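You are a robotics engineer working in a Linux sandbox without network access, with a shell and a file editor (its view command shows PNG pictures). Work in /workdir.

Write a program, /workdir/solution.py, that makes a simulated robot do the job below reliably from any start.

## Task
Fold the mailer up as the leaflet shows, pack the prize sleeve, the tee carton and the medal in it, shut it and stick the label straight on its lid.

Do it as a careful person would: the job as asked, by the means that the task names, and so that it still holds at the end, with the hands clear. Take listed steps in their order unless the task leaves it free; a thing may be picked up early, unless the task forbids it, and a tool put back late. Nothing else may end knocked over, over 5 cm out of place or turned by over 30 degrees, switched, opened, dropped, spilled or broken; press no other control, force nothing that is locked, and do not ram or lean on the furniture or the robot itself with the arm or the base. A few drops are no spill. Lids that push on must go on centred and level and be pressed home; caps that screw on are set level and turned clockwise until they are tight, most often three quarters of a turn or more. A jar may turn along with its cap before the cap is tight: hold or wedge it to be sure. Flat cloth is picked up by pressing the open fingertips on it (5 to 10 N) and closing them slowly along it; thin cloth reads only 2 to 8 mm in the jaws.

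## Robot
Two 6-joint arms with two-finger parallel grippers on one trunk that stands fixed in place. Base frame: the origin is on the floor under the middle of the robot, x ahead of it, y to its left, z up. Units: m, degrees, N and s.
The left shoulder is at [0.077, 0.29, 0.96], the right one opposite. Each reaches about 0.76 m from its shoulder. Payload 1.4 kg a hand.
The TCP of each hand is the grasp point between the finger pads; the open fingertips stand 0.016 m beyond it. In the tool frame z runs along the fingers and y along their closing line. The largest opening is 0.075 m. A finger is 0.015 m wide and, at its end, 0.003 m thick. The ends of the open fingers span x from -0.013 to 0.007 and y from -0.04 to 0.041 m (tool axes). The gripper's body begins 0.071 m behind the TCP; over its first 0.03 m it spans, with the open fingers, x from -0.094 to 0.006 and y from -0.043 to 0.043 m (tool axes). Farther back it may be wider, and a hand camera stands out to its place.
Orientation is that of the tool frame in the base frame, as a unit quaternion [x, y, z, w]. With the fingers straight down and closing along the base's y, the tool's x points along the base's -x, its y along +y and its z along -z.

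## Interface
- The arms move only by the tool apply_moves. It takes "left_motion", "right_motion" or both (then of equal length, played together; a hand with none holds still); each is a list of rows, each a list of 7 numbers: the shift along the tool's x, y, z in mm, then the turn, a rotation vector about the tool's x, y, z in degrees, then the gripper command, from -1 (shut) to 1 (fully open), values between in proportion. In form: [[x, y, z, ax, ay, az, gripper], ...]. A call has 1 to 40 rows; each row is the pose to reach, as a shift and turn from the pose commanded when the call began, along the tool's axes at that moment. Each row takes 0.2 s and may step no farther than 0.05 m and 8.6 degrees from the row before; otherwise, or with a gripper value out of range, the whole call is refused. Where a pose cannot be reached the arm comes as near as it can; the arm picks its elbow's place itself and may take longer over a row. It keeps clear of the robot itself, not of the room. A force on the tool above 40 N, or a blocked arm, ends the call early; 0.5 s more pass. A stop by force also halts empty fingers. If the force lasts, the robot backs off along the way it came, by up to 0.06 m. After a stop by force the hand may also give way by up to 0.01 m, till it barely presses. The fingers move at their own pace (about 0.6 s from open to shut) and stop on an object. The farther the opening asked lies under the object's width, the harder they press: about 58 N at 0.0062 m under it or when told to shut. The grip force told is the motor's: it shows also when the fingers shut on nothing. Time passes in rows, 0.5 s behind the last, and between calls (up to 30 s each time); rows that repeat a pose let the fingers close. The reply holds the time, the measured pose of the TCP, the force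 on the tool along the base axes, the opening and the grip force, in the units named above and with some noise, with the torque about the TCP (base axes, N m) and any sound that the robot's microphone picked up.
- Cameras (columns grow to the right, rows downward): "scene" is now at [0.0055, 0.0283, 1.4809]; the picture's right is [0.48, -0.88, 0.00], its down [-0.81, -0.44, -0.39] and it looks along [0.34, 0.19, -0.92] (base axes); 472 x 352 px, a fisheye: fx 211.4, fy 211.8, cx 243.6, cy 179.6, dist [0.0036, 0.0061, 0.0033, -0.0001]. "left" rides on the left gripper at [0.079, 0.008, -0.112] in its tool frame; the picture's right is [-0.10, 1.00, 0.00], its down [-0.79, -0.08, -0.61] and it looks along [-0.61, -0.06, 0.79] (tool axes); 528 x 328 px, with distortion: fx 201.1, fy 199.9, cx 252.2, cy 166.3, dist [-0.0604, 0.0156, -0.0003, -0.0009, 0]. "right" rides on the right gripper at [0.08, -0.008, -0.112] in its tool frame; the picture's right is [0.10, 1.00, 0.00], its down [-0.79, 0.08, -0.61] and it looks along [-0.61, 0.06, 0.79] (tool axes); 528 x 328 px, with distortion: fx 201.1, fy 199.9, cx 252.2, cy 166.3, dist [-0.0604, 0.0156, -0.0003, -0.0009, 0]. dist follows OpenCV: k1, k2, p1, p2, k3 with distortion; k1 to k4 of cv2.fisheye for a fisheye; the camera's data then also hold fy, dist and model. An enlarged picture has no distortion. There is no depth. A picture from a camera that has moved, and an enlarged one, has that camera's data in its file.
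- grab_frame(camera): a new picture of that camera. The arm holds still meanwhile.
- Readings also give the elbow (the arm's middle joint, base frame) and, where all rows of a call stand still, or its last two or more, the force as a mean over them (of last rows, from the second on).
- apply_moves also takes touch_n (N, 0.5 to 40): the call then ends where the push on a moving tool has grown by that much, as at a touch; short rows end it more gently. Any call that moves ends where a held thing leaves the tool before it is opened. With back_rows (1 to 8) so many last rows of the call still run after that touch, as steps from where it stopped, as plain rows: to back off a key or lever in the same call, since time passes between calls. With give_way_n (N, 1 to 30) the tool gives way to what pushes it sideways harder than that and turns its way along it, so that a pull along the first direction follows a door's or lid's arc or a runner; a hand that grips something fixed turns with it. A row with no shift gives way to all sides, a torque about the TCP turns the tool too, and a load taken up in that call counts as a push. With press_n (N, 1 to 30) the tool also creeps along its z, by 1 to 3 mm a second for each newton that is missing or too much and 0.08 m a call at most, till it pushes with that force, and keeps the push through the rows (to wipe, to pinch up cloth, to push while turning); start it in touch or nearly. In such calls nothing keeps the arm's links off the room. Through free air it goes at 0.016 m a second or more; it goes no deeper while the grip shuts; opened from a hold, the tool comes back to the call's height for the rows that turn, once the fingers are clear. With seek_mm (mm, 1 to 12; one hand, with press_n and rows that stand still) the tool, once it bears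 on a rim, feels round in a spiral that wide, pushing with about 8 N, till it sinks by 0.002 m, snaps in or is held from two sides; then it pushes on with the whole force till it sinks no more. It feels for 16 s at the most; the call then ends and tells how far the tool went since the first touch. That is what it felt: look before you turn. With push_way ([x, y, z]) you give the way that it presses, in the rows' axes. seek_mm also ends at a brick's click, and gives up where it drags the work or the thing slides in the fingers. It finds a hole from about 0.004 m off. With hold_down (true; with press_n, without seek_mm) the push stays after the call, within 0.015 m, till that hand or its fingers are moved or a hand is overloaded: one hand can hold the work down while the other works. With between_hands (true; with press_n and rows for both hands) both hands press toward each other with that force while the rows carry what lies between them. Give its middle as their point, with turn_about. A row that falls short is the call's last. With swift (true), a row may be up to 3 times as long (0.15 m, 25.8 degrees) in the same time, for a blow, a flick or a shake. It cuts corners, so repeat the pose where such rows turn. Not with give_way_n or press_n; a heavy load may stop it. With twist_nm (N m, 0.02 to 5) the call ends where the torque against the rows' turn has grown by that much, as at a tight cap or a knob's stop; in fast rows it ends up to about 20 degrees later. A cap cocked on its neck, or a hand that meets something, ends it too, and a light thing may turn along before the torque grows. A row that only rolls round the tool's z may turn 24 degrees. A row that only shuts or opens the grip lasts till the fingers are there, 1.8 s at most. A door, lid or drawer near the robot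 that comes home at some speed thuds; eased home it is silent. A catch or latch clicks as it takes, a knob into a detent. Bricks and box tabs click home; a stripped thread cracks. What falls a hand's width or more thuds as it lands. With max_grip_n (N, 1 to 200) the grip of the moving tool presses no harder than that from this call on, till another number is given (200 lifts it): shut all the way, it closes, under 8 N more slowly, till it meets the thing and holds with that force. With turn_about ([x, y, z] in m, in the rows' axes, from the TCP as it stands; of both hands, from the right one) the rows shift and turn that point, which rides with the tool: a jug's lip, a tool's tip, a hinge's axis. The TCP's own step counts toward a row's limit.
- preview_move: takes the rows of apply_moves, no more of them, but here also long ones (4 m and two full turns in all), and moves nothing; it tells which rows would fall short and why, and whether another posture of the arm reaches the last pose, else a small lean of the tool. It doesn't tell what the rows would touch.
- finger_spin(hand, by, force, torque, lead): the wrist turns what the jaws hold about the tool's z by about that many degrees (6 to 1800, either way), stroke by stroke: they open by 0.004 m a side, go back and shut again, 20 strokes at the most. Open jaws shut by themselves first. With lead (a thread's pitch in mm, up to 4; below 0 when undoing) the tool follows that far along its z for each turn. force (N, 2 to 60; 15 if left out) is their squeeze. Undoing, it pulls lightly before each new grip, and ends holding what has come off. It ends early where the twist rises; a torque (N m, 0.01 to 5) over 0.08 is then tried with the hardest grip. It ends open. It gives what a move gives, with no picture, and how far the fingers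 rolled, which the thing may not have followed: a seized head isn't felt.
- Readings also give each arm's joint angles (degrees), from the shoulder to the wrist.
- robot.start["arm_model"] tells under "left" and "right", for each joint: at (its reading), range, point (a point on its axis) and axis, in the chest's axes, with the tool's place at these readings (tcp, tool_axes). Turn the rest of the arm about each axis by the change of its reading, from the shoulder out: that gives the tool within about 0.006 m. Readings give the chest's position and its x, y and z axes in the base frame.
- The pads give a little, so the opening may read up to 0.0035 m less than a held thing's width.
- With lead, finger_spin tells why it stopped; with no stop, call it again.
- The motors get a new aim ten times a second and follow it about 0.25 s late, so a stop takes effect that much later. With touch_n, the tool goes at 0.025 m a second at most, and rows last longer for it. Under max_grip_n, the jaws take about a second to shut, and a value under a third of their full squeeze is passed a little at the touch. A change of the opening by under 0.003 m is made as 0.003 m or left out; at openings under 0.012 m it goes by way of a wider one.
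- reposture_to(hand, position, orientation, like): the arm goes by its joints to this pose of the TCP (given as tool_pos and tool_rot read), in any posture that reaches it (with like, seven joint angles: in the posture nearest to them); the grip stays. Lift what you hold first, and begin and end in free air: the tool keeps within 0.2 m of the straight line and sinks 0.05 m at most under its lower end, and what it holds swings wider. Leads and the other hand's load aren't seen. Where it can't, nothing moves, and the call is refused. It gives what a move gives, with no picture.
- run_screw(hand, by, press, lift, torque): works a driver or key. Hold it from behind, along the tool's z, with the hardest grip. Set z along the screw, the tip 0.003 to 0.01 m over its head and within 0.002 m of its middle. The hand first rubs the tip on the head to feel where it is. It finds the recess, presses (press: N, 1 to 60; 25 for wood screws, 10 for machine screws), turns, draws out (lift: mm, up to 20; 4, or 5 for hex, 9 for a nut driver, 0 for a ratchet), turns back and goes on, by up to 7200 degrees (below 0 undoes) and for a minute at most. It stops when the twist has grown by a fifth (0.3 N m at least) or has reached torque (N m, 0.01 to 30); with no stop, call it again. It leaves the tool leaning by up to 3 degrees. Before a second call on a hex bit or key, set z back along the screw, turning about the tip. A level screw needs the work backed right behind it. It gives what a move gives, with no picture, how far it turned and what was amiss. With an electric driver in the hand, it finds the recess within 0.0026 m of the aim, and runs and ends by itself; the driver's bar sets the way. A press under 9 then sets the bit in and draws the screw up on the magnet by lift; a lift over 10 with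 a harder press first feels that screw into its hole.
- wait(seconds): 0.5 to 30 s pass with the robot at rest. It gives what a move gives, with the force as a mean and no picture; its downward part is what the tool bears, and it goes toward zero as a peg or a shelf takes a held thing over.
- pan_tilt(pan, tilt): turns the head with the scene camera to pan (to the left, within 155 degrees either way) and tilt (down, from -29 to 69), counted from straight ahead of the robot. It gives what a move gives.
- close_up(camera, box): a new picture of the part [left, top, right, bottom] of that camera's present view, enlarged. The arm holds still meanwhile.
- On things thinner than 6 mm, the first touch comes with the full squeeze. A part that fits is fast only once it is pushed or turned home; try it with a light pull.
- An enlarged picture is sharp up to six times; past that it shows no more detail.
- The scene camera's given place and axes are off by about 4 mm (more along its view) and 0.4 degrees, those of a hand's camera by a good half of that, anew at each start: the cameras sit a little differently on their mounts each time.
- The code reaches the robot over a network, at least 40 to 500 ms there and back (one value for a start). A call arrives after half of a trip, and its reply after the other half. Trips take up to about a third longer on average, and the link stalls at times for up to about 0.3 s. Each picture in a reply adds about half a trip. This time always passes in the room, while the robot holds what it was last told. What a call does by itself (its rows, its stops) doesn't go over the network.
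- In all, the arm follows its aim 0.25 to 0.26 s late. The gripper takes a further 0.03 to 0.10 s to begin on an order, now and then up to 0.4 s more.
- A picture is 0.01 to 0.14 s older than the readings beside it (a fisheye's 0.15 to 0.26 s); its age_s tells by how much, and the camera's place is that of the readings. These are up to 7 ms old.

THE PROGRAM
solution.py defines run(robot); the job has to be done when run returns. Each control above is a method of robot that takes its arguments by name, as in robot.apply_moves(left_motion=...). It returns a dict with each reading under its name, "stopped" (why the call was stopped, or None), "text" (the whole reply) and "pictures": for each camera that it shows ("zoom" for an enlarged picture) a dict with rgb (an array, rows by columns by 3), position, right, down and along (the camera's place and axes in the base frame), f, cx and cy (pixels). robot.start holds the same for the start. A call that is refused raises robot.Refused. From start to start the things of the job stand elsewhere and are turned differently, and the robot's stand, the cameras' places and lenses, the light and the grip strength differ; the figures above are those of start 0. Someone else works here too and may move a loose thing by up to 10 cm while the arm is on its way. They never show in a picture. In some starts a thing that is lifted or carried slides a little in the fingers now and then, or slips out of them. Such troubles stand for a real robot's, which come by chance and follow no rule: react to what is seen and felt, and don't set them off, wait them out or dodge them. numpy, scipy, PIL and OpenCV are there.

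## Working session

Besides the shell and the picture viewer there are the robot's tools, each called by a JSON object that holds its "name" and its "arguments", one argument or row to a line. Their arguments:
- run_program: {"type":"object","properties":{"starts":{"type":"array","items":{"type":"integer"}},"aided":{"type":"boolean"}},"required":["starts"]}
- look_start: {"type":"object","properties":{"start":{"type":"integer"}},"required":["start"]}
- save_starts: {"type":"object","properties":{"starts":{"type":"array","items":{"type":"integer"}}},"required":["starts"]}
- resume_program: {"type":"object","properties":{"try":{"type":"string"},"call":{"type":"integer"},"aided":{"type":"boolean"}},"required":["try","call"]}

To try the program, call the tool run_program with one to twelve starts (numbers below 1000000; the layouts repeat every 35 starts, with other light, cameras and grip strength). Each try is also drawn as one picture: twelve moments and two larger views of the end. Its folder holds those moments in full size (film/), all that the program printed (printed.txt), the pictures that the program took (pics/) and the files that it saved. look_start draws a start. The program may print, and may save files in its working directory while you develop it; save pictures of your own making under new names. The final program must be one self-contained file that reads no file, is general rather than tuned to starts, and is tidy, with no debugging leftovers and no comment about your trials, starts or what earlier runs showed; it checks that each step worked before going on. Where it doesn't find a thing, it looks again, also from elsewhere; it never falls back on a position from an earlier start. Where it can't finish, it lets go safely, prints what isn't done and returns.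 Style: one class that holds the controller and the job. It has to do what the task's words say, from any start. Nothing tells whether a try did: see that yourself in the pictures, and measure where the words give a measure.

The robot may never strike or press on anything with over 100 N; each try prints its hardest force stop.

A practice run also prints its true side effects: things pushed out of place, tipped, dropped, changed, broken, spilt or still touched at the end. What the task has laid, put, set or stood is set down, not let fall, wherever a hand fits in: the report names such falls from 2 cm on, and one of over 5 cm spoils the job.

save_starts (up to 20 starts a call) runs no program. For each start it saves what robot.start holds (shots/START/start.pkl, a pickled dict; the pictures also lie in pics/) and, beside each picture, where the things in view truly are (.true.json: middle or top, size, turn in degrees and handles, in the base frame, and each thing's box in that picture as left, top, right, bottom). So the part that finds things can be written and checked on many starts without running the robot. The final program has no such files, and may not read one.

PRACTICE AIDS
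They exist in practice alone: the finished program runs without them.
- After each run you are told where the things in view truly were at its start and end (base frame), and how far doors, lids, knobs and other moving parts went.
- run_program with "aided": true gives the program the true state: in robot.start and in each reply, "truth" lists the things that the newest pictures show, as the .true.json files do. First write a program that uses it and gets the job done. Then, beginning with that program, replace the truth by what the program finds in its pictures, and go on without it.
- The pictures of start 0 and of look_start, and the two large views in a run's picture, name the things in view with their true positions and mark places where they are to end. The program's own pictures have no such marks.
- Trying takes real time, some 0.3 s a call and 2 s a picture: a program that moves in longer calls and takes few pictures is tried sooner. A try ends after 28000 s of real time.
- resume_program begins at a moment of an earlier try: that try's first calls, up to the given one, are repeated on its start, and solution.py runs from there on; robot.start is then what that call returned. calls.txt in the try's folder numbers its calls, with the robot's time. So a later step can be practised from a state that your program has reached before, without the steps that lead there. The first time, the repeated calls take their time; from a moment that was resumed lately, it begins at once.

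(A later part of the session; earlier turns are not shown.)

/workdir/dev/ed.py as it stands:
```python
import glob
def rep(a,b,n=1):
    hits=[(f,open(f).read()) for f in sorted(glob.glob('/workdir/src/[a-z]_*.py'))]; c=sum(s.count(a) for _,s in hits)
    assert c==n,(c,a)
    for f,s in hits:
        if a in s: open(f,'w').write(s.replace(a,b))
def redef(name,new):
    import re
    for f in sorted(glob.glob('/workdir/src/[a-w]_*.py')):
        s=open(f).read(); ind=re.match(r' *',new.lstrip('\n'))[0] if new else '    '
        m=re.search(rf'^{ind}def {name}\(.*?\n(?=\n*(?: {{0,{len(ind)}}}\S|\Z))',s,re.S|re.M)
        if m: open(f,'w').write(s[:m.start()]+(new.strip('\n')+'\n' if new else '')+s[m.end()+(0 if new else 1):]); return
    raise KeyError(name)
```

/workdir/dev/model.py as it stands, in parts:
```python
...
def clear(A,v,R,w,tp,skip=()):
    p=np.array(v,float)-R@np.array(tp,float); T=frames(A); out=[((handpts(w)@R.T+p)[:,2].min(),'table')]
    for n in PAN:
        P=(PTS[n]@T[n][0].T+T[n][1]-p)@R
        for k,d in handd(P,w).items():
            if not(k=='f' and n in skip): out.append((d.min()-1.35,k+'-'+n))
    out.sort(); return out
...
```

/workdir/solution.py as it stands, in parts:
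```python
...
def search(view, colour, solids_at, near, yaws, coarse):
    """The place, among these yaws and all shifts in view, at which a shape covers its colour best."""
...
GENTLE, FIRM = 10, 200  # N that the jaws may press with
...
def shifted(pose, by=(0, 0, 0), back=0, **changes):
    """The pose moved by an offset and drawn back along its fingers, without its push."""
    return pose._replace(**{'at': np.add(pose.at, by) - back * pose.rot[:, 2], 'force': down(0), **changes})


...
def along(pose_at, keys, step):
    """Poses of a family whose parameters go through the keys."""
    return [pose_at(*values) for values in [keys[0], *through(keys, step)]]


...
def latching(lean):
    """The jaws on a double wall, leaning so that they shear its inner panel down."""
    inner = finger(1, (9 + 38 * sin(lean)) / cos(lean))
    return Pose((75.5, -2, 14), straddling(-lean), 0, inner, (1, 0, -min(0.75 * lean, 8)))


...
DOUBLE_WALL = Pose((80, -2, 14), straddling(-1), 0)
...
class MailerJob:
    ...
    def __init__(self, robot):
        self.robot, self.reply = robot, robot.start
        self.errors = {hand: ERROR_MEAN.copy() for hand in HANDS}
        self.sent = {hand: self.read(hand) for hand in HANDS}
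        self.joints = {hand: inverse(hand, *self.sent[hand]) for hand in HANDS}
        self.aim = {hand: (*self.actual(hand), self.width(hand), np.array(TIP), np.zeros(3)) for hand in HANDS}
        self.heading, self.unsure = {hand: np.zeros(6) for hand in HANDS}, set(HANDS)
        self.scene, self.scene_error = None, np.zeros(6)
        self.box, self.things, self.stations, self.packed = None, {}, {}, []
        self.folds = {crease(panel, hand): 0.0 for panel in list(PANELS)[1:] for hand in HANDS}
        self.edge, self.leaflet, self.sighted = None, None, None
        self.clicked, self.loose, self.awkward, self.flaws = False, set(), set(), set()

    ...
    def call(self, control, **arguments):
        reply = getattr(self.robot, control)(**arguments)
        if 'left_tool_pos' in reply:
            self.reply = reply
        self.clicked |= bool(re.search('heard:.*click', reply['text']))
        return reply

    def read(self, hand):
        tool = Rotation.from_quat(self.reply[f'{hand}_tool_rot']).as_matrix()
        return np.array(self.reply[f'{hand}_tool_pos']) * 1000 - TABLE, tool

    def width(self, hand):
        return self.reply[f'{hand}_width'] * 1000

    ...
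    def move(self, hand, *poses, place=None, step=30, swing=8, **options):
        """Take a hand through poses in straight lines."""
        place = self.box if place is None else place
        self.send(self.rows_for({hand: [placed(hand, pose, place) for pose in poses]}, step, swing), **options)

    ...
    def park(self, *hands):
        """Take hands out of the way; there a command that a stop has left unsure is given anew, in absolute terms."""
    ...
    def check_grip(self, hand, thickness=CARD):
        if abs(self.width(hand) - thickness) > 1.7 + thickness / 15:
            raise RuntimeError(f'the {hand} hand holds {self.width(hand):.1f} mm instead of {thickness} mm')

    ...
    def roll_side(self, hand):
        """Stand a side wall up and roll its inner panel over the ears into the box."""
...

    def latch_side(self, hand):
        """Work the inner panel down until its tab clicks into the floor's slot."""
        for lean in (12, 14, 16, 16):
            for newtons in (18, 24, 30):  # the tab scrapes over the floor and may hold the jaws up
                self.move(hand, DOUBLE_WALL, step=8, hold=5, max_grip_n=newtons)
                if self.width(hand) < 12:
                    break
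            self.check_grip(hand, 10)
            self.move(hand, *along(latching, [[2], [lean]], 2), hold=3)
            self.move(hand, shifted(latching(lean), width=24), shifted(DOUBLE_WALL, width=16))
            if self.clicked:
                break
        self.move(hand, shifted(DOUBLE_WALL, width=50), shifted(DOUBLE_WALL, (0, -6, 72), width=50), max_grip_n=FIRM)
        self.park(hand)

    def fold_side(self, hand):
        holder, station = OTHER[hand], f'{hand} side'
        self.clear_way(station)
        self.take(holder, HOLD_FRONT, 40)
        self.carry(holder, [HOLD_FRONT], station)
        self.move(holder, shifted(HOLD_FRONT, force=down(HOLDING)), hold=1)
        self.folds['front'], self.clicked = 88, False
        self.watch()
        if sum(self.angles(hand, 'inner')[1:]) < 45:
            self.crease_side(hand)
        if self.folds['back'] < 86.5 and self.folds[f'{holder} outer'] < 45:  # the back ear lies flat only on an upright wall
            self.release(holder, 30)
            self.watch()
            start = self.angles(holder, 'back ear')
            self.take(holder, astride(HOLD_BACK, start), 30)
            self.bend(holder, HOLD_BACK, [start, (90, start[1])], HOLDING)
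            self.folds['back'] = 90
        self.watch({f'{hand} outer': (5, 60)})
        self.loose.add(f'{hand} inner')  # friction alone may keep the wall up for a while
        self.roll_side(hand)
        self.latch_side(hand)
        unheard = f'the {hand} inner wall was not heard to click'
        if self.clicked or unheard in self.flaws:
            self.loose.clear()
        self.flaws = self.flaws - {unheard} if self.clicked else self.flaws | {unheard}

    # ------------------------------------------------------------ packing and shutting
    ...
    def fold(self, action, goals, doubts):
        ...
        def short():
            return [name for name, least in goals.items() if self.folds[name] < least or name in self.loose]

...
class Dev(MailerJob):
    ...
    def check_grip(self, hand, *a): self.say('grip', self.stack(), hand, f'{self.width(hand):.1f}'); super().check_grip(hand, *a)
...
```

```bash
cd /workdir && python3 - <<'E'
exec(open('/workdir/dev/ed.py').read())
redef('latch_side','''
    def latch_side(self, hand):
        """Work the inner panel down until its tab clicks into the floor's slot."""
        unheard = f'the {hand} inner wall was not heard to click'
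        for lean in (12, 14, 16, 16):
            for newtons in (18, 24, 30):  # the tab scrapes over the floor and may hold the jaws up
                self.move(hand, DOUBLE_WALL, step=8, hold=5, max_grip_n=newtons)
                if self.width(hand) < 12:
                    break
            self.check_grip(hand, 10)
            self.move(hand, *along(latching, [[2], [lean]], 2), hold=3)
            self.move(hand, shifted(latching(lean), width=24), shifted(DOUBLE_WALL, width=16))
            if not self.unlatched:
                self.flaws.discard(unheard)
                break
        else:
            if unheard in self.flaws:  # the second time, go by the wall's looks
                self.unlatched.clear()
            self.flaws.add(unheard)
        self.move(hand, shifted(DOUBLE_WALL, width=50), shifted(DOUBLE_WALL, (0, -6, 72), width=50), max_grip_n=FIRM)
        self.park(hand)
''')
rep("""        self.loose.add(f'{hand} inner')  # friction alone may keep the wall up for a while
        self.roll_side(hand)
        self.latch_side(hand)
        unheard = f'the {hand} inner wall was not heard to click'
        if self.clicked or unheard in self.flaws:
            self.loose.clear()
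        self.flaws = self.flaws - {unheard} if self.clicked else self.flaws | {unheard}
""","""        self.unlatched.add(f'{hand} inner')  # until a click is heard; friction alone can keep the wall up for a while
        self.roll_side(hand)
        self.latch_side(hand)
""")
rep("name in self.loose","name in self.unlatched")
rep("self.clicked, self.loose, self.awkward, self.flaws = False, set(), set(), set()","self.unlatched, self.awkward, self.flaws = set(), set(), set()")
rep("""        self.clicked |= bool(re.search('heard:.*click', reply['text']))
""","""        if re.search('heard:.*click', reply['text']):
            self.unlatched.clear()
""")
rep("self.folds['front'], self.clicked = 88, False","self.folds['front'] = 88")
E
cat src/[a-w]_*.py > solution.py && grep -n "clicked\|self.loose" solution.py; python3 -c "import solution" && diff dev/solution_137.py solution.py; cp solution.py dev/solution_142.py; md5sum solution.py
```

```text
724c724
<         self.clicked, self.awkward, self.flaws = False, set(), set()
---
>         self.unlatched, self.awkward, self.flaws = set(), set(), set()
732c732,733
<         self.clicked |= bool(re.search('heard:.*click', reply['text']))
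---
>         if re.search('heard:.*click', reply['text']):
>             self.unlatched.clear()
1556a1558
>         unheard = f'the {hand} inner wall was not heard to click'
1558c1560,1564
<             self.clamp(hand, DOUBLE_WALL, 10, 18)
---
>             for newtons in (18, 24, 30):  # the tab scrapes over the floor and may hold the jaws up
>                 self.move(hand, DOUBLE_WALL, step=8, hold=5, max_grip_n=newtons)
>                 if self.width(hand) < 12:
>                     break
>             self.check_grip(hand, 10)
1561c1567,1568
<             if self.clicked:
---
>             if not self.unlatched:
>                 self.flaws.discard(unheard)
1564c1571,1573
<             self.flaws.add(f'the {hand} inner wall was not heard to click')
---
>             if unheard in self.flaws:  # the second time, go by the wall's looks
>                 self.unlatched.clear()
>             self.flaws.add(unheard)
1574c1583
<         self.folds['front'], self.clicked = 88, False
---
>         self.folds['front'] = 88
1585a1595
>         self.unlatched.add(f'{hand} inner')  # until a click is heard; friction alone can keep the wall up for a while
1777c1787
<             return [name for name, least in goals.items() if self.folds[name] < least]
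---
>             return [name for name, least in goals.items() if self.folds[name] < least or name in self.unlatched]
cb98b4943030399884aca7cfa8d92f26  solution.py
```

{"name": "run_program", "arguments": {
  "starts": [358,359,360,361,362,363,364,365,366,368,369,370]
}}

```text
start 358: the program ran to its end; ended at 1609 s after 690 calls; force stops 0; side effects: none; picture: runs/142_start358/film.png
truly, at the start (base frame, m): mailer middle [0.374, 0.0, 0.741], turned -124.0 degrees; prize sleeve middle [0.415, 0.291, 0.761], turned -46.0 degrees; mailer inside top [0.377, -0.002, 0.743], turned -124.0 degrees; tee carton middle [0.313, 0.265, 0.749], turned 76.0 degrees; medal middle [0.357, -0.258, 0.749], turned 25.0 degrees; label middle [0.538, -0.246, 0.804], turned -61.0 degrees; mailer left front ear middle [0.367, 0.126, 0.741], turned to -0.0 degrees (shut 90.0, open 0.0); mailer left wall top middle [0.454, 0.119, 0.741], turned to -0.0 degrees (shut 90.0, open 0.0); mailer left outer wall middle [0.437, 0.093, 0.741], turned to -0.0 degrees (shut 90.0, open 0.0); mailer left inner wall middle [0.472, 0.145, 0.741], turned to -0.0 degrees (shut 90.0, open 0.0); mailer front wall middle [0.31, 0.043, 0.741], turned to 0.0 degrees (shut 90.0, open 0.0); mailer right wall top middle [0.294, -0.12, 0.741], turned to -0.0 degrees (shut 90.0, open 0.0); mailer right inner wall middle [0.277, -0.145, 0.741], turned to -0.0 degrees (shut 90.0, open 0.0); mailer right outer wall middle [0.312, -0.093, 0.741], turned to -0.0 degrees (shut 90.0, open 0.0); mailer right back ear middle [0.381, -0.127, 0.741], turned to 0.0 degrees (shut 90.0, open 0.0); mailer right front ear middle [0.255, -0.042, 0.741], turned to -0.0 degrees (shut 90.0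, open 0.0)
truly, at the end (base frame, m): mailer middle [0.4, 0.015, 0.741], turned -89.0 degrees; prize sleeve middle [0.402, 0.05, 0.764], turned 0.0 degrees; tee carton middle [0.396, -0.01, 0.752], turned 0.0 degrees; label middle [0.403, -0.004, 0.798], turned -88.0 degrees; mailer left wall top middle [0.399, 0.095, 0.798], turned to 94.7 degrees (shut 90.0, open 0.0); mailer left front ear middle [0.371, 0.094, 0.769], turned to 89.4 degrees (shut 90.0, open 0.0); mailer left outer wall middle [0.399, 0.098, 0.77], turned to 89.5 degrees (shut 90.0, open 0.0); mailer left inner wall middle [0.399, 0.091, 0.77], turned to 84.5 degrees (shut 90.0, open 0.0); mailer left lid wing middle [0.4, 0.087, 0.776], turned to 88.9 degrees (shut 90.0, open 0.0)
truly, parts that move: mailer left front ear turns from 90 (shut) to 0 (open) degrees: -0 at the start, -24.3 to 146.4 on the way, 89.4 at the end; mailer left wall top turns from 90 (shut) to 0 (open) degrees: -0 at the start, -0.2 to 98.2 on the way, 94.7 at the end; mailer left outer wall turns from 90 (shut) to 0 (open) degrees: -0 at the start, -2.2 to 90.4 on the way, 89.5 at the end; mailer left inner wall turns from 90 (shut) to 0 (open) degrees: -0 at the start, -0.1 to 108.8 on the way, 84.5 at the end; mailer front wall turns from 90 (shut) to 0 (open) degrees: 0 at the start, 0 to 146.8 on the way, 89.1 at the end; mailer right wall top turns from 90 (shut) to 0 (open) degrees: -0 at the start, -0.1 to 110.6 on the way, 94.8 at the end; mailer right inner wall turns from 90 (shut) to 0 (open) degrees: -0 at the start, -3.7 to 108.3 on the way, 84.5 at the end; mailer right outer wall turns from 90 (shut) to 0 (open) degrees: -0 at the start, -4.5 to 90.4 on the way, 89.5 at the end
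The mailer is folded, packed, shut and labelled.

start 359: the program ran to its end; ended at 1246 s after 502 calls; force stops 0; side effects: none; picture: runs/142_start359/film.png
truly, at the start (base frame, m): mailer middle [0.399, 0.164, 0.741], turned -106.0 degrees; prize sleeve middle [0.569, 0.39, 0.761], turned 134.0 degrees; mailer inside top [0.403, 0.163, 0.743], turned -106.0 degrees; tee carton middle [0.405, 0.443, 0.749], turned -138.0 degrees; medal middle [0.482, -0.194, 0.749], turned -67.0 degrees; label middle [0.582, -0.175, 0.804], turned -71.0 degrees; mailer left front ear middle [0.354, 0.282, 0.741], turned to -0.0 degrees (shut 90.0, open 0.0); mailer left inner wall middle [0.447, 0.332, 0.741], turned to -0.0 degrees (shut 90.0, open 0.0); mailer left outer wall middle [0.43, 0.272, 0.741], turned to -0.0 degrees (shut 90.0, open 0.0); mailer front wall middle [0.325, 0.185, 0.741], turned to 0.0 degrees (shut 90.0, open 0.0); label block middle [0.609, -0.166, 0.772], turned -71.0 degrees
truly, at the end (base frame, m): mailer middle [0.4, 0.028, 0.741], turned -87.0 degrees; prize sleeve middle [0.4, 0.062, 0.764], turned -177.0 degrees; tee carton middle [0.408, 0.002, 0.752], turned -176.0 degrees; label middle [0.402, 0.012, 0.798], turned -87.0 degrees; mailer left wall top middle [0.395, 0.108, 0.798], turned to 94.7 degrees (shut 90.0, open 0.0); mailer left front ear middle [0.367, 0.106, 0.769], turned to 89.4 degrees (shut 90.0, open 0.0); mailer left outer wall middle [0.395, 0.111, 0.77], turned to 89.5 degrees (shut 90.0, open 0.0); mailer left inner wall middle [0.395, 0.104, 0.77], turned to 84.5 degrees (shut 90.0, open 0.0); mailer left lid wing middle [0.397, 0.1, 0.776], turned to 88.9 degrees (shut 90.0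, open 0.0)
truly, parts that move: mailer left front ear turns from 90 (shut) to 0 (open) degrees: -0 at the start, -25.4 to 143.6 on the way, 89.4 at the end; mailer left inner wall turns from 90 (shut) to 0 (open) degrees: -0 at the start, -0.1 to 106.8 on the way, 84.5 at the end; mailer left outer wall turns from 90 (shut) to 0 (open) degrees: -0 at the start, -0.8 to 90.4 on the way, 89.5 at the end; mailer front wall turns from 90 (shut) to 0 (open) degrees: 0 at the start, 0 to 147.2 on the way, 89.1 at the end; mailer left back ear turns from 90 (shut) to 0 (open) degrees: 0 at the start, -1.9 to 137.8 on the way, 89.4 at the end; mailer right front ear turns from 90 (shut) to 0 (open) degrees: -0 at the start, -25.4 to 145.1 on the way, 89.4 at the end; mailer left wall top turns from 90 (shut) to 0 (open) degrees: -0 at the start, -0.8 to 98.7 on the way, 94.7 at the end; mailer right outer wall turns from 90 (shut) to 0 (open) degrees: -0 at the start, -1 to 90.4 on the way, 89.5 at the end
The mailer is folded, packed, shut and labelled.

start 360: the program ran to its end; ended at 1573 s after 628 calls; force stops 0; side effects: none; picture: runs/142_start360/film.png
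truly, at the start (base frame, m): mailer middle [0.491, 0.071, 0.741], turned 135.0 degrees; prize sleeve middle [0.613, 0.367, 0.761], turned -116.0 degrees; mailer inside top [0.488, 0.069, 0.743], turned 135.0 degrees; tee carton middle [0.44, 0.299, 0.749], turned -179.0 degrees; medal middle [0.506, -0.362, 0.749], turned -42.0 degrees; label middle [0.61, -0.3, 0.804], turned -64.0 degrees; mailer right inner wall middle [0.366, 0.195, 0.741], turned to -0.0 degrees (shut 90.0, open 0.0); mailer right wall top middle [0.388, 0.173, 0.741], turned to -0.0 degrees (shut 90.0, open 0.0); mailer right front ear middle [0.472, 0.197, 0.741], turned to -0.0 degrees (shut 90.0, open 0.0); mailer right outer wall middle [0.411, 0.15, 0.741], turned to -0.0 degrees (shut 90.0, open 0.0)
truly, at the end (base frame, m): mailer middle [0.41, 0.021, 0.741], turned -87.0 degrees; prize sleeve middle [0.41, 0.059, 0.764], turned -179.0 degrees; tee carton middle [0.413, -0.001, 0.752], turned -177.0 degrees; label middle [0.412, 0.0, 0.798], turned -87.0 degrees; mailer left wall top middle [0.406, 0.102, 0.798], turned to 94.7 degrees (shut 90.0, open 0.0); mailer left front ear middle [0.378, 0.1, 0.769], turned to 89.4 degrees (shut 90.0, open 0.0); mailer left outer wall middle [0.405, 0.105, 0.77], turned to 89.5 degrees (shut 90.0, open 0.0); mailer left inner wall middle [0.406, 0.098, 0.77], turned to 84.5 degrees (shut 90.0, open 0.0); mailer left lid wing middle [0.407, 0.094, 0.776], turned to 88.9 degrees (shut 90.0, open 0.0)
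truly, parts that move: mailer right inner wall turns from 90 (shut) to 0 (open) degrees: -0 at the start, -0 to 110.3 on the way, 84.5 at the end; mailer right wall top turns from 90 (shut) to 0 (open) degrees: -0 at the start, -0.2 to 98.2 on the way, 94.7 at the end; mailer right front ear turns from 90 (shut) to 0 (open) degrees: -0 at the start, -25.1 to 145.6 on the way, 89.4 at the end; mailer right outer wall turns from 90 (shut) to 0 (open) degrees: -0 at the start, -0.9 to 90.4 on the way, 89.5 at the end; mailer right back ear turns from 90 (shut) to 0 (open) degrees: 0 at the start, -1.2 to 137.2 on the way, 89.4 at the end; mailer tuck flap turns from 90 (shut) to 0 (open) degrees: -0 at the start, -9 to 135.6 on the way, 88.1 at the end; mailer lid turns from 90 (shut) to 0 (open) degrees: -0 at the start, -7.4 to 91.5 on the way, 91.4 at the end; mailer back wall turns from 90 (shut) to 0 (open) degrees: -0 at the start, -0.1 to 137.9 on the way, 91.3 at the end
The mailer is folded, packed, shut and labelled.

start 361: the program ran to its end; ended at 1296 s after 543 calls; force stops 0; side effects: none; picture: runs/142_start361/film.png
truly, at the start (base frame, m): mailer middle [0.439, -0.027, 0.741], turned 75.0 degrees; prize sleeve middle [0.528, 0.302, 0.761], turned -23.0 degrees; mailer inside top [0.435, -0.026, 0.743], turned 75.0 degrees; tee carton middle [0.381, 0.377, 0.749], turned -15.0 degrees; medal middle [0.488, -0.34, 0.749], turned 23.0 degrees; label middle [0.503, -0.225, 0.804], turned -88.0 degrees; mailer right lid wing middle [0.315, 0.102, 0.741], turned to 0.0 degrees (shut 90.0, open 0.0); mailer right back ear middle [0.392, 0.09, 0.741], turned to 0.0 degrees (shut 90.0, open 0.0); mailer lid middle [0.29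, 0.013, 0.741], turned to -0.0 degrees (shut 90.0, open 0.0); mailer tuck flap middle [0.221, 0.032, 0.741], turned to -0.0 degrees (shut 90.0, open 0.0); mailer back wall middle [0.364, -0.007, 0.741], turned to -0.0 degrees (shut 90.0, open 0.0); mailer right outer wall middle [0.468, 0.081, 0.741], turned to -0.0 degrees (shut 90.0, open 0.0); mailer right wall top middle [0.476, 0.112, 0.741], turned to -0.0 degrees (shut 90.0, open 0.0); mailer right inner wall middle [0.484, 0.142, 0.741], turned to -0.0 degrees (shut 90.0, open 0.0); mailer left lid wing middle [0.266, -0.076, 0.741], turned to 0.0 degrees (shut 90.0, open 0.0); mailer left back ear middle [0.339, -0.105, 0.741], turned to 0.0 degrees (shut 90.0, open 0.0)
truly, at the end (base frame, m): mailer middle [0.4, 0.021, 0.741], turned -86.0 degrees; prize sleeve middle [0.4, 0.055, 0.764], turned 4.0 degrees; tee carton middle [0.405, -0.005, 0.752], turned 4.0 degrees; label middle [0.404, 0.002, 0.798], turned -86.0 degrees; mailer left wall top middle [0.394, 0.101, 0.798], turned to 94.7 degrees (shut 90.0, open 0.0); mailer left front ear middle [0.366, 0.099, 0.769], turned to 89.4 degrees (shut 90.0, open 0.0); label block middle [0.531, -0.224, 0.772], turned -88.0 degrees; mailer left outer wall middle [0.394, 0.104, 0.77], turned to 89.5 degrees (shut 90.0, open 0.0); mailer left inner wall middle [0.394, 0.097, 0.77], turned to 84.5 degrees (shut 90.0, open 0.0); mailer left lid wing middle [0.396, 0.093, 0.776], turned to 88.9 degrees (shut 90.0, open 0.0)
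truly, parts that move: mailer right lid wing turns from 90 (shut) to 0 (open) degrees: 0 at the start, 0 to 144.3 on the way, 88.9 at the end; mailer right back ear turns from 90 (shut) to 0 (open) degrees: 0 at the start, -1.4 to 137.4 on the way, 89.4 at the end; mailer lid turns from 90 (shut) to 0 (open) degrees: -0 at the start, -11.9 to 91.5 on the way, 91.4 at the end; mailer tuck flap turns from 90 (shut) to 0 (open) degrees: -0 at the start, -12 to 134.6 on the way, 88.1 at the end; mailer back wall turns from 90 (shut) to 0 (open) degrees: -0 at the start, -0 to 137.3 on the way, 91.3 at the end; mailer right outer wall turns from 90 (shut) to 0 (open) degrees: -0 at the start, -0.9 to 90.4 on the way, 89.5 at the end; mailer right wall top turns from 90 (shut) to 0 (open) degrees: -0 at the start, -0.7 to 98.6 on the way, 94.7 at the end; mailer right inner wall turns from 90 (shut) to 0 (open) degrees: -0 at the start, -0 to 109.4 on the way, 84.5 at the end
The mailer is folded, packed, shut and labelled.

start 362: the program ran to its end; ended at 1367 s after 531 calls; force stops 0; side effects: none; picture: runs/142_start362/film.png
truly, at the start (base frame, m): mailer middle [0.384, 0.056, 0.741], turned -91.0 degrees; prize sleeve middle [0.609, 0.286, 0.761], turned -170.0 degrees; mailer inside top [0.388, 0.056, 0.743], turned -91.0 degrees; tee carton middle [0.455, 0.383, 0.749], turned 111.0 degrees; medal middle [0.355, -0.209, 0.749], turned -172.0 degrees; label middle [0.602, -0.17, 0.804], turned -97.0 degrees; mailer left outer wall middle [0.385, 0.168, 0.741], turned to -0.0 degrees (shut 90.0, open 0.0); mailer left wall top middle [0.385, 0.2, 0.741], turned to -0.0 degrees (shut 90.0, open 0.0); mailer left front ear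 middle [0.309, 0.158, 0.741], turned to -0.0 degrees (shut 90.0, open 0.0); mailer right front ear middle [0.307, -0.044, 0.741], turned to -0.0 degrees (shut 90.0, open 0.0); mailer left inner wall middle [0.386, 0.231, 0.741], turned to -0.0 degrees (shut 90.0, open 0.0); mailer right wall top middle [0.383, -0.088, 0.741], turned to -0.0 degrees (shut 90.0, open 0.0); mailer right inner wall middle [0.382, -0.119, 0.741], turned to -0.0 degrees (shut 90.0, open 0.0); mailer right outer wall middle [0.383, -0.056, 0.741], turned to -0.0 degrees (shut 90.0, open 0.0); mailer left back ear middle [0.461, 0.156, 0.741], turned to 0.0 degrees (shut 90.0, open 0.0); mailer front wall middle [0.307, 0.057, 0.741], turned to 0.0 degrees (shut 90.0, open 0.0)
truly, at the end (base frame, m): mailer middle [0.418, 0.027, 0.741], turned -87.0 degrees; prize sleeve middle [0.419, 0.064, 0.764], turned -177.0 degrees; tee carton middle [0.423, 0.004, 0.752], turned -176.0 degrees; label middle [0.419, 0.011, 0.798], turned -86.0 degrees; mailer left wall top middle [0.414, 0.108, 0.798], turned to 94.7 degrees (shut 90.0, open 0.0); mailer left front ear middle [0.386, 0.106, 0.769], turned to 89.4 degrees (shut 90.0, open 0.0); mailer left outer wall middle [0.413, 0.111, 0.77], turned to 89.5 degrees (shut 90.0, open 0.0); mailer left inner wall middle [0.414, 0.104, 0.77], turned to 84.5 degrees (shut 90.0, open 0.0); mailer left lid wing middle [0.415, 0.1, 0.776], turned to 88.9 degrees (shut 90.0, open 0.0)
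truly, parts that move: mailer left outer wall turns from 90 (shut) to 0 (open) degrees: -0 at the start, -2.2 to 90.4 on the way, 89.5 at the end; mailer left wall top turns from 90 (shut) to 0 (open) degrees: -0 at the start, -0 to 99.9 on the way, 94.7 at the end; mailer left front ear turns from 90 (shut) to 0 (open) degrees: -0 at the start, -24.5 to 143.8 on the way, 89.4 at the end; mailer right front ear turns from 90 (shut) to 0 (open) degrees: -0 at the start, -24.5 to 145.4 on the way, 89.4 at the end; mailer left inner wall turns from 90 (shut) to 0 (open) degrees: -0 at the start, -0 to 109.9 on the way, 84.5 at the end; mailer right wall top turns from 90 (shut) to 0 (open) degrees: -0 at the start, -0.2 to 101.2 on the way, 94.7 at the end; mailer right inner wall turns from 90 (shut) to 0 (open) degrees: -0 at the start, -0 to 108.6 on the way, 84.5 at the end; mailer right outer wall turns from 90 (shut) to 0 (open) degrees: -0 at the start, -3.5 to 90.4 on the way, 89.5 at the end
The mailer is folded, packed, shut and labelled.

start 363: the program ran to its end; ended at 1236 s after 528 calls; force stops 0; side effects: none; picture: runs/142_start363/film.png
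truly, at the start (base frame, m): mailer middle [0.343, -0.015, 0.741], turned -122.0 degrees; prize sleeve middle [0.474, 0.206, 0.761], turned 9.0 degrees; mailer inside top [0.347, -0.017, 0.743], turned -122.0 degrees; tee carton middle [0.458, 0.299, 0.749], turned -25.0 degrees; medal middle [0.347, -0.386, 0.749], turned 73.0 degrees; label middle [0.566, -0.269, 0.804], turned -65.0 degrees; mailer left front ear middle [0.333, 0.111, 0.741], turned to -0.0 degrees (shut 90.0, open 0.0); mailer left outer wall middle [0.403, 0.08, 0.741], turned to -0.0 degrees (shut 90.0, open 0.0); mailer front wall middle [0.278, 0.026, 0.741], turned to 0.0 degrees (shut 90.0, open 0.0); mailer left wall top middle [0.42, 0.107, 0.741], turned to -0.0 degrees (shut 90.0, open 0.0); mailer left inner wall middle [0.437, 0.133, 0.741], turned to -0.0 degrees (shut 90.0, open 0.0); mailer left back ear middle [0.462, 0.03, 0.741], turned to 0.0 degrees (shut 90.0, open 0.0); mailer back wall middle [0.409, -0.057, 0.741], turned to -0.0 degrees (shut 90.0, open 0.0); mailer right front ear middle [0.225, -0.06, 0.741], turned to -0.0 degrees (shut 90.0, open 0.0); mailer right outer wall middle [0.283, -0.11, 0.741], turned to -0.0 degrees (shut 90.0, open 0.0); mailer left lid wing middle [0.522, -0.019, 0.741], turned to 0.0 degrees (shut 90.0, open 0.0)
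truly, at the end (base frame, m): mailer middle [0.41, 0.044, 0.741], turned -80.0 degrees; prize sleeve middle [0.407, 0.077, 0.764], turned 10.0 degrees; tee carton middle [0.42, 0.019, 0.752], turned 10.0 degrees; label middle [0.416, 0.025, 0.798], turned -80.0 degrees; mailer left wall top middle [0.397, 0.123, 0.798], turned to 94.7 degrees (shut 90.0, open 0.0); mailer left front ear middle [0.369, 0.118, 0.769], turned to 89.4 degrees (shut 90.0, open 0.0); mailer left outer wall middle [0.396, 0.126, 0.77], turned to 89.5 degrees (shut 90.0, open 0.0); mailer left inner wall middle [0.398, 0.119, 0.77], turned to 84.6 degrees (shut 90.0, open 0.0); mailer left lid wing middle [0.4, 0.115, 0.776], turned to 88.9 degrees (shut 90.0, open 0.0)
truly, parts that move: mailer left front ear turns from 90 (shut) to 0 (open) degrees: -0 at the start, -22.7 to 144.2 on the way, 89.4 at the end; mailer left outer wall turns from 90 (shut) to 0 (open) degrees: -0 at the start, -2.3 to 90.4 on the way, 89.5 at the end; mailer front wall turns from 90 (shut) to 0 (open) degrees: 0 at the start, 0 to 146.3 on the way, 89.1 at the end; mailer left wall top turns from 90 (shut) to 0 (open) degrees: -0 at the start, -0 to 100.7 on the way, 94.7 at the end; mailer left inner wall turns from 90 (shut) to 0 (open) degrees: -0 at the start, -0 to 110.1 on the way, 84.6 at the end; mailer left back ear turns from 90 (shut) to 0 (open) degrees: 0 at the start, -1.3 to 138 on the way, 89.4 at the end; mailer back wall turns from 90 (shut) to 0 (open) degrees: -0 at the start, -0 to 137.1 on the way, 91.3 at the end; mailer right front ear turns from 90 (shut) to 0 (open) degrees: -0 at the start, -22.7 to 144.8 on the way, 89.4 at the end
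The mailer is folded, packed, shut and labelled.

start 364: the program ran to its end; ended at 1223 s after 521 calls; force stops 0; side effects: none; picture: runs/142_start364/film.png
truly, at the start (base frame, m): mailer middle [0.388, -0.002, 0.741], turned -107.0 degrees; prize sleeve middle [0.557, 0.274, 0.761], turned -150.0 degrees; mailer inside top [0.392, -0.003, 0.743], turned -107.0 degrees; tee carton middle [0.427, 0.38, 0.749], turned -124.0 degrees; medal middle [0.475, -0.376, 0.749], turned 171.0 degrees; label middle [0.57, -0.22, 0.804], turned -88.0 degrees; mailer right outer wall middle [0.355, -0.109, 0.741], turned to -0.0 degrees (shut 90.0, open 0.0); mailer right wall top middle [0.346, -0.14, 0.741], turned to -0.0 degrees (shut 90.0, open 0.0); mailer right front ear middle [0.286, -0.077, 0.741], turned to -0.0 degrees (shut 90.0, open 0.0); mailer right inner wall middle [0.337, -0.17, 0.741], turned to -0.0 degrees (shut 90.0, open 0.0); mailer right back ear middle [0.431, -0.121, 0.741], turned to 0.0 degrees (shut 90.0, open 0.0); mailer front wall middle [0.314, 0.02, 0.741], turned to 0.0 degrees (shut 90.0, open 0.0); mailer left front ear middle [0.344, 0.117, 0.741], turned to -0.0 degrees (shut 90.0, open 0.0); mailer back wall middle [0.462, -0.025, 0.741], turned to -0.0 degrees (shut 90.0, open 0.0); mailer left outer wall middle [0.42, 0.105, 0.741], turned to -0.0 degrees (shut 90.0, open 0.0); mailer left wall top middle [0.429, 0.135, 0.741], turned to -0.0 degrees (shut 90.0, open 0.0)
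truly, at the end (base frame, m): mailer middle [0.405, 0.019, 0.741], turned -88.0 degrees; prize sleeve middle [0.406, 0.058, 0.764], turned -179.0 degrees; tee carton middle [0.414, -0.004, 0.752], turned -179.0 degrees; label middle [0.407, 0.001, 0.798], turned -89.0 degrees; mailer left wall top middle [0.403, 0.099, 0.798], turned to 94.5 degrees (shut 90.0, open 0.0); mailer left front ear middle [0.375, 0.098, 0.769], turned to 89.4 degrees (shut 90.0, open 0.0); mailer left outer wall middle [0.403, 0.102, 0.77], turned to 89.5 degrees (shut 90.0, open 0.0); mailer left inner wall middle [0.403, 0.095, 0.77], turned to 84.8 degrees (shut 90.0, open 0.0); mailer left lid wing middle [0.404, 0.091, 0.776], turned to 88.9 degrees (shut 90.0, open 0.0)
truly, parts that move: mailer right outer wall turns from 90 (shut) to 0 (open) degrees: -0 at the start, -6.9 to 90.4 on the way, 89.5 at the end; mailer right wall top turns from 90 (shut) to 0 (open) degrees: -0 at the start, -0.2 to 98.6 on the way, 94.7 at the end; mailer right front ear turns from 90 (shut) to 0 (open) degrees: -0 at the start, -21.5 to 144.9 on the way, 89.4 at the end; mailer right inner wall turns from 90 (shut) to 0 (open) degrees: -0 at the start, -0.1 to 102.8 on the way, 84.5 at the end; mailer right back ear turns from 90 (shut) to 0 (open) degrees: 0 at the start, -1.3 to 137.5 on the way, 89.4 at the end; mailer front wall turns from 90 (shut) to 0 (open) degrees: 0 at the start, 0 to 145.8 on the way, 89.2 at the end; mailer left front ear turns from 90 (shut) to 0 (open) degrees: -0 at the start, -21.5 to 147.2 on the way, 89.4 at the end; mailer back wall turns from 90 (shut) to 0 (open) degrees: -0 at the start, -0.5 to 137.4 on the way, 91.3 at the end
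The mailer is folded, packed, shut and labelled.

start 365: the program ran to its end; ended at 1273 s after 541 calls; force stops 0; side effects: none; picture: runs/142_start365/film.png
truly, at the start (base frame, m): mailer middle [0.388, -0.039, 0.741], turned -105.0 degrees; prize sleeve middle [0.541, 0.204, 0.761], turned 38.0 degrees; mailer inside top [0.392, -0.04, 0.743], turned -105.0 degrees; tee carton middle [0.357, 0.211, 0.749], turned 92.0 degrees; medal middle [0.346, -0.275, 0.749], turned -20.0 degrees; label middle [0.527, -0.262, 0.804], turned -80.0 degrees; mailer left front ear middle [0.342, 0.079, 0.741], turned to -0.0 degrees (shut 90.0, open 0.0); mailer front wall middle [0.314, -0.018, 0.741], turned to 0.0 degrees (shut 90.0, open 0.0); mailer left outer wall middle [0.418, 0.069, 0.741], turned to -0.0 degrees (shut 90.0, open 0.0); mailer left wall top middle [0.426, 0.1, 0.741], turned to -0.0 degrees (shut 90.0, open 0.0); mailer left inner wall middle [0.434, 0.13, 0.741], turned to -0.0 degrees (shut 90.0, open 0.0); mailer right front ear middle [0.288, -0.116, 0.741], turned to -0.0 degrees (shut 90.0, open 0.0); mailer left back ear middle [0.488, 0.038, 0.741], turned to 0.0 degrees (shut 90.0, open 0.0); mailer right outer wall middle [0.358, -0.147, 0.741], turned to -0.0 degrees (shut 90.0, open 0.0); mailer right inner wall middle [0.342, -0.207, 0.741], turned to -0.0 degrees (shut 90.0, open 0.0); mailer back wall middle [0.463, -0.06, 0.741], turned to -0.0 degrees (shut 90.0, open 0.0)
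truly, at the end (base frame, m): mailer middle [0.406, 0.009, 0.741], turned -86.0 degrees; prize sleeve middle [0.406, 0.046, 0.764], turned 4.0 degrees; tee carton middle [0.412, -0.018, 0.752], turned -177.0 degrees; label middle [0.411, -0.012, 0.798], turned -87.0 degrees; label block middle [0.555, -0.257, 0.772], turned -80.0 degrees; mailer left wall top middle [0.401, 0.089, 0.798], turned to 94.7 degrees (shut 90.0, open 0.0); mailer left front ear middle [0.373, 0.087, 0.769], turned to 89.4 degrees (shut 90.0, open 0.0); mailer left outer wall middle [0.401, 0.092, 0.77], turned to 89.5 degrees (shut 90.0, open 0.0)
truly, parts that move: mailer left front ear turns from 90 (shut) to 0 (open) degrees: -0 at the start, -25.1 to 144.6 on the way, 89.4 at the end; mailer front wall turns from 90 (shut) to 0 (open) degrees: 0 at the start, 0 to 147.1 on the way, 89.1 at the end; mailer left outer wall turns from 90 (shut) to 0 (open) degrees: -0 at the start, -3.4 to 90.4 on the way, 89.5 at the end; mailer left wall top turns from 90 (shut) to 0 (open) degrees: -0 at the start, -0 to 97.6 on the way, 94.7 at the end; mailer left inner wall turns from 90 (shut) to 0 (open) degrees: -0 at the start, -0 to 108.8 on the way, 84.5 at the end; mailer right front ear turns from 90 (shut) to 0 (open) degrees: -0 at the start, -25.1 to 145.1 on the way, 89.4 at the end; mailer left back ear turns from 90 (shut) to 0 (open) degrees: 0 at the start, -1 to 137.2 on the way, 89.4 at the end; mailer right outer wall turns from 90 (shut) to 0 (open) degrees: -0 at the start, -1.2 to 90.4 on the way, 89.5 at the end
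The mailer is folded, packed, shut and labelled.

start 366: the program ran to its end; ended at 1175 s after 530 calls; force stops 0; side effects: none; picture: runs/142_start366/film.png
truly, at the start (base frame, m): mailer middle [0.371, -0.079, 0.741], turned -77.0 degrees; prize sleeve middle [0.612, 0.157, 0.761], turned -25.0 degrees; mailer inside top [0.375, -0.079, 0.743], turned -77.0 degrees; tee carton middle [0.319, 0.281, 0.749], turned 15.0 degrees; medal middle [0.366, -0.316, 0.749], turned 81.0 degrees; label middle [0.571, -0.289, 0.804], turned -92.0 degrees; mailer left wall top middle [0.339, 0.061, 0.741], turned to -0.0 degrees (shut 90.0, open 0.0); mailer left inner wall middle [0.332, 0.091, 0.741], turned to -0.0 degrees (shut 90.0, open 0.0); mailer right front ear middle [0.319, -0.195, 0.741], turned to -0.0 degrees (shut 90.0, open 0.0); mailer left outer wall middle [0.346, 0.03, 0.741], turned to -0.0 degrees (shut 90.0, open 0.0); mailer right outer wall middle [0.396, -0.189, 0.741], turned to -0.0 degrees (shut 90.0, open 0.0); mailer right wall top middle [0.403, -0.22, 0.741], turned to -0.0 degrees (shut 90.0, open 0.0); mailer right inner wall middle [0.41, -0.25, 0.741], turned to -0.0 degrees (shut 90.0, open 0.0); mailer left front ear middle [0.274, 0.002, 0.741], turned to -0.0 degrees (shut 90.0, open 0.0); mailer left back ear middle [0.423, 0.036, 0.741], turned to 0.0 degrees (shut 90.0, open 0.0); mailer front wall middle [0.296, -0.096, 0.741], turned to 0.0 degrees (shut 90.0, open 0.0)
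truly, at the end (base frame, m): mailer middle [0.408, 0.037, 0.741], turned -79.0 degrees; prize sleeve middle [0.403, 0.074, 0.764], turned 11.0 degrees; tee carton middle [0.416, 0.015, 0.752], turned 10.0 degrees; label middle [0.414, 0.019, 0.798], turned -79.0 degrees; mailer left wall top middle [0.393, 0.116, 0.798], turned to 94.7 degrees (shut 90.0, open 0.0); mailer left front ear middle [0.366, 0.111, 0.769], turned to 89.4 degrees (shut 90.0, open 0.0); mailer left outer wall middle [0.393, 0.119, 0.77], turned to 89.5 degrees (shut 90.0, open 0.0); mailer left inner wall middle [0.394, 0.112, 0.77], turned to 84.5 degrees (shut 90.0, open 0.0); mailer left lid wing middle [0.396, 0.109, 0.776], turned to 88.9 degrees (shut 90.0, open 0.0)
truly, parts that move: mailer left wall top turns from 90 (shut) to 0 (open) degrees: -0 at the start, -0.1 to 101.5 on the way, 94.7 at the end; mailer left inner wall turns from 90 (shut) to 0 (open) degrees: -0 at the start, -0.1 to 109.4 on the way, 84.5 at the end; mailer right front ear turns from 90 (shut) to 0 (open) degrees: -0 at the start, -24.5 to 144.5 on the way, 89.4 at the end; mailer left outer wall turns from 90 (shut) to 0 (open) degrees: -0 at the start, -0.9 to 90.4 on the way, 89.5 at the end; mailer right outer wall turns from 90 (shut) to 0 (open) degrees: -0 at the start, -2.2 to 90.4 on the way, 89.5 at the end; mailer right wall top turns from 90 (shut) to 0 (open) degrees: -0 at the start, -0.1 to 98.3 on the way, 94.7 at the end; mailer right inner wall turns from 90 (shut) to 0 (open) degrees: -0 at the start, -0 to 111.2 on the way, 84.5 at the end; mailer left front ear turns from 90 (shut) to 0 (open) degrees: -0 at the start, -24.5 to 145.3 on the way, 89.4 at the end
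The mailer is folded, packed, shut and labelled.

start 368: the program ran to its end; ended at 1315 s after 560 calls; force stops 0; side effects: none; picture: runs/142_start368/film.png
truly, at the start (base frame, m): mailer middle [0.376, 0.041, 0.741], turned -82.0 degrees; prize sleeve middle [0.422, 0.39, 0.761], turned -83.0 degrees; mailer inside top [0.38, 0.041, 0.743], turned -82.0 degrees; tee carton middle [0.51, 0.299, 0.749], turned -19.0 degrees; medal middle [0.419, -0.297, 0.749], turned 108.0 degrees; label middle [0.538, -0.141, 0.804], turned -121.0 degrees; mailer right front ear middle [0.315, -0.07, 0.741], turned to -0.0 degrees (shut 90.0, open 0.0); mailer right outer wall middle [0.392, -0.07, 0.741], turned to -0.0 degrees (shut 90.0, open 0.0); mailer right wall top middle [0.396, -0.102, 0.741], turned to -0.0 degrees (shut 90.0, open 0.0); mailer right inner wall middle [0.401, -0.132, 0.741], turned to -0.0 degrees (shut 90.0, open 0.0); mailer front wall middle [0.3, 0.03, 0.741], turned to 0.0 degrees (shut 90.0, open 0.0); mailer right back ear middle [0.466, -0.049, 0.741], turned to 0.0 degrees (shut 90.0, open 0.0); mailer left front ear middle [0.287, 0.13, 0.741], turned to -0.0 degrees (shut 90.0, open 0.0); mailer left outer wall middle [0.361, 0.152, 0.741], turned to -0.0 degrees (shut 90.0, open 0.0); mailer left wall top middle [0.356, 0.183, 0.741], turned to -0.0 degrees (shut 90.0, open 0.0); mailer left inner wall middle [0.352, 0.214, 0.741], turned to -0.0 degrees (shut 90.0, open 0.0)
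truly, at the end (base frame, m): mailer middle [0.407, -0.001, 0.741], turned -92.0 degrees; prize sleeve middle [0.409, 0.035, 0.764], turned 177.0 degrees; tee carton middle [0.412, -0.026, 0.752], turned -2.0 degrees; label middle [0.405, -0.02, 0.798], turned -92.0 degrees; mailer right wall top middle [0.404, -0.082, 0.798], turned to 94.7 degrees (shut 90.0, open 0.0)
truly, parts that move: mailer right front ear turns from 90 (shut) to 0 (open) degrees: -0 at the start, -21.6 to 146.1 on the way, 89.4 at the end; mailer right outer wall turns from 90 (shut) to 0 (open) degrees: -0 at the start, -1.7 to 90.4 on the way, 89.5 at the end; mailer right wall top turns from 90 (shut) to 0 (open) degrees: -0 at the start, -0.2 to 98.5 on the way, 94.7 at the end; mailer right inner wall turns from 90 (shut) to 0 (open) degrees: -0 at the start, -0.1 to 109.3 on the way, 84.5 at the end; mailer front wall turns from 90 (shut) to 0 (open) degrees: 0 at the start, 0 to 145.9 on the way, 89.1 at the end; mailer right back ear turns from 90 (shut) to 0 (open) degrees: 0 at the start, -1.3 to 135.8 on the way, 89.4 at the end; mailer left front ear turns from 90 (shut) to 0 (open) degrees: -0 at the start, -21.6 to 144.7 on the way, 89.4 at the end; mailer left outer wall turns from 90 (shut) to 0 (open) degrees: -0 at the start, -4.1 to 90.4 on the way, 89.5 at the end
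The mailer is folded, packed, shut and labelled.

start 369: the program ran to its end; ended at 1467 s after 575 calls; force stops 0; side effects: none; picture: runs/142_start369/film.png
truly, at the start (base frame, m): mailer middle [0.334, 0.191, 0.741], turned -114.0 degrees; prize sleeve middle [0.481, 0.346, 0.761], turned 77.0 degrees; mailer inside top [0.337, 0.189, 0.743], turned -114.0 degrees; tee carton middle [0.587, 0.305, 0.749], turned 104.0 degrees; medal middle [0.32, -0.226, 0.749], turned -148.0 degrees; label middle [0.598, -0.077, 0.804], turned -112.0 degrees; mailer front wall middle [0.263, 0.222, 0.741], turned to 0.0 degrees (shut 90.0, open 0.0); mailer right inner wall middle [0.263, 0.031, 0.741], turned to -0.0 degrees (shut 90.0, open 0.0); mailer left front ear middle [0.306, 0.314, 0.741], turned to -0.0 degrees (shut 90.0, open 0.0); mailer right wall top middle [0.275, 0.059, 0.741], turned to -0.0 degrees (shut 90.0, open 0.0); mailer left outer wall middle [0.379, 0.293, 0.741], turned to -0.0 degrees (shut 90.0, open 0.0); mailer left wall top middle [0.392, 0.322, 0.741], turned to -0.0 degrees (shut 90.0, open 0.0); mailer right outer wall middle [0.288, 0.088, 0.741], turned to -0.0 degrees (shut 90.0, open 0.0); mailer right back ear middle [0.362, 0.067, 0.741], turned to 0.0 degrees (shut 90.0, open 0.0); mailer back wall middle [0.405, 0.159, 0.741], turned to -0.0 degrees (shut 90.0, open 0.0); mailer left inner wall middle [0.405, 0.35, 0.741], turned to -0.0 degrees (shut 90.0, open 0.0)
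truly, at the end (base frame, m): mailer middle [0.392, 0.007, 0.741], turned -93.0 degrees; prize sleeve middle [0.396, 0.041, 0.764], turned -3.0 degrees; tee carton middle [0.385, -0.018, 0.752], turned 177.0 degrees; label middle [0.39, -0.008, 0.798], turned -93.0 degrees; mailer right wall top middle [0.387, -0.073, 0.798], turned to 94.7 degrees (shut 90.0, open 0.0); mailer left wall top middle [0.396, 0.087, 0.798], turned to 94.7 degrees (shut 90.0, open 0.0); mailer left front ear middle [0.368, 0.088, 0.769], turned to 89.4 degrees (shut 90.0, open 0.0); mailer right front ear middle [0.359, -0.072, 0.769], turned to 89.4 degrees (shut 90.0, open 0.0)
truly, parts that move: mailer front wall turns from 90 (shut) to 0 (open) degrees: 0 at the start, 0 to 147.4 on the way, 89.1 at the end; mailer right inner wall turns from 90 (shut) to 0 (open) degrees: -0 at the start, -0.2 to 110.1 on the way, 84.5 at the end; mailer left front ear turns from 90 (shut) to 0 (open) degrees: -0 at the start, -25.9 to 144.7 on the way, 89.4 at the end; mailer right wall top turns from 90 (shut) to 0 (open) degrees: -0 at the start, -0 to 98.3 on the way, 94.7 at the end; mailer left outer wall turns from 90 (shut) to 0 (open) degrees: -0 at the start, -2.1 to 90.4 on the way, 89.5 at the end; mailer left wall top turns from 90 (shut) to 0 (open) degrees: -0 at the start, -0 to 99.5 on the way, 94.7 at the end; mailer right outer wall turns from 90 (shut) to 0 (open) degrees: -0 at the start, -1.2 to 90.4 on the way, 89.5 at the end; mailer right back ear turns from 90 (shut) to 0 (open) degrees: 0 at the start, -1.4 to 137.1 on the way, 89.4 at the end
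The mailer is folded, packed, shut and labelled.

start 370: the program ran to its end; ended at 1413 s after 568 calls; force stops 0; side effects: none; picture: runs/142_start370/film.png
truly, at the start (base frame, m): mailer middle [0.311, -0.004, 0.741], turned -60.0 degrees; prize sleeve middle [0.481, 0.324, 0.761], turned 125.0 degrees; mailer inside top [0.314, -0.002, 0.743], turned -60.0 degrees; tee carton middle [0.581, 0.18, 0.749], turned -106.0 degrees; medal middle [0.25, -0.21, 0.749], turned 25.0 degrees; label middle [0.379, -0.257, 0.804], turned -89.0 degrees; mailer right front ear middle [0.296, -0.129, 0.741], turned to -0.0 degrees (shut 90.0, open 0.0); mailer left back ear middle [0.325, 0.122, 0.741], turned to 0.0 degrees (shut 90.0, open 0.0); mailer right outer wall middle [0.367, -0.1, 0.741], turned to -0.0 degrees (shut 90.0, open 0.0); mailer right wall top middle [0.384, -0.128, 0.741], turned to -0.0 degrees (shut 90.0, open 0.0); mailer right inner wall middle [0.399, -0.154, 0.741], turned to -0.0 degrees (shut 90.0, open 0.0); mailer left outer wall middle [0.254, 0.093, 0.741], turned to -0.0 degrees (shut 90.0, open 0.0); mailer left wall top middle [0.238, 0.12, 0.741], turned to -0.0 degrees (shut 90.0, open 0.0); label block middle [0.407, -0.257, 0.772], turned -89.0 degrees; mailer left inner wall middle [0.222, 0.147, 0.741], turned to -0.0 degrees (shut 90.0, open 0.0); mailer front wall middle [0.244, -0.043, 0.741], turned to 0.0 degrees (shut 90.0, open 0.0)
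truly, at the end (base frame, m): mailer middle [0.412, 0.049, 0.741], turned -80.0 degrees; prize sleeve middle [0.407, 0.085, 0.764], turned -170.0 degrees; medal middle [0.42, 0.029, 0.77], turned -169.0 degrees; label middle [0.419, 0.034, 0.798], turned -79.0 degrees; label block middle [0.406, -0.257, 0.772], turned -89.0 degrees; mailer left wall top middle [0.397, 0.128, 0.798], turned to 94.7 degrees (shut 90.0, open 0.0); mailer left front ear middle [0.369, 0.122, 0.769], turned to 89.4 degrees (shut 90.0, open 0.0); mailer left outer wall middle [0.396, 0.131, 0.77], turned to 89.5 degrees (shut 90.0, open 0.0); mailer left inner wall middle [0.398, 0.124, 0.77], turned to 84.5 degrees (shut 90.0, open 0.0); mailer left lid wing middle [0.4, 0.12, 0.776], turned to 88.9 degrees (shut 90.0, open 0.0)
truly, parts that move: mailer right front ear turns from 90 (shut) to 0 (open) degrees: -0 at the start, -24.4 to 144.8 on the way, 89.4 at the end; mailer left back ear turns from 90 (shut) to 0 (open) degrees: 0 at the start, -1.6 to 138.1 on the way, 89.4 at the end; mailer right outer wall turns from 90 (shut) to 0 (open) degrees: -0 at the start, -0.8 to 90.4 on the way, 89.5 at the end; mailer right wall top turns from 90 (shut) to 0 (open) degrees: -0 at the start, -0.2 to 98.5 on the way, 94.7 at the end; mailer right inner wall turns from 90 (shut) to 0 (open) degrees: -0 at the start, -0 to 110.7 on the way, 84.6 at the end; mailer left outer wall turns from 90 (shut) to 0 (open) degrees: -0 at the start, -2 to 90.4 on the way, 89.5 at the end; mailer left wall top turns from 90 (shut) to 0 (open) degrees: -0 at the start, -0 to 99.7 on the way, 94.7 at the end; mailer left inner wall turns from 90 (shut) to 0 (open) degrees: -0 at the start, -0 to 105.8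 on the way, 84.5 at the end
The mailer is folded, packed, shut and labelled.
```

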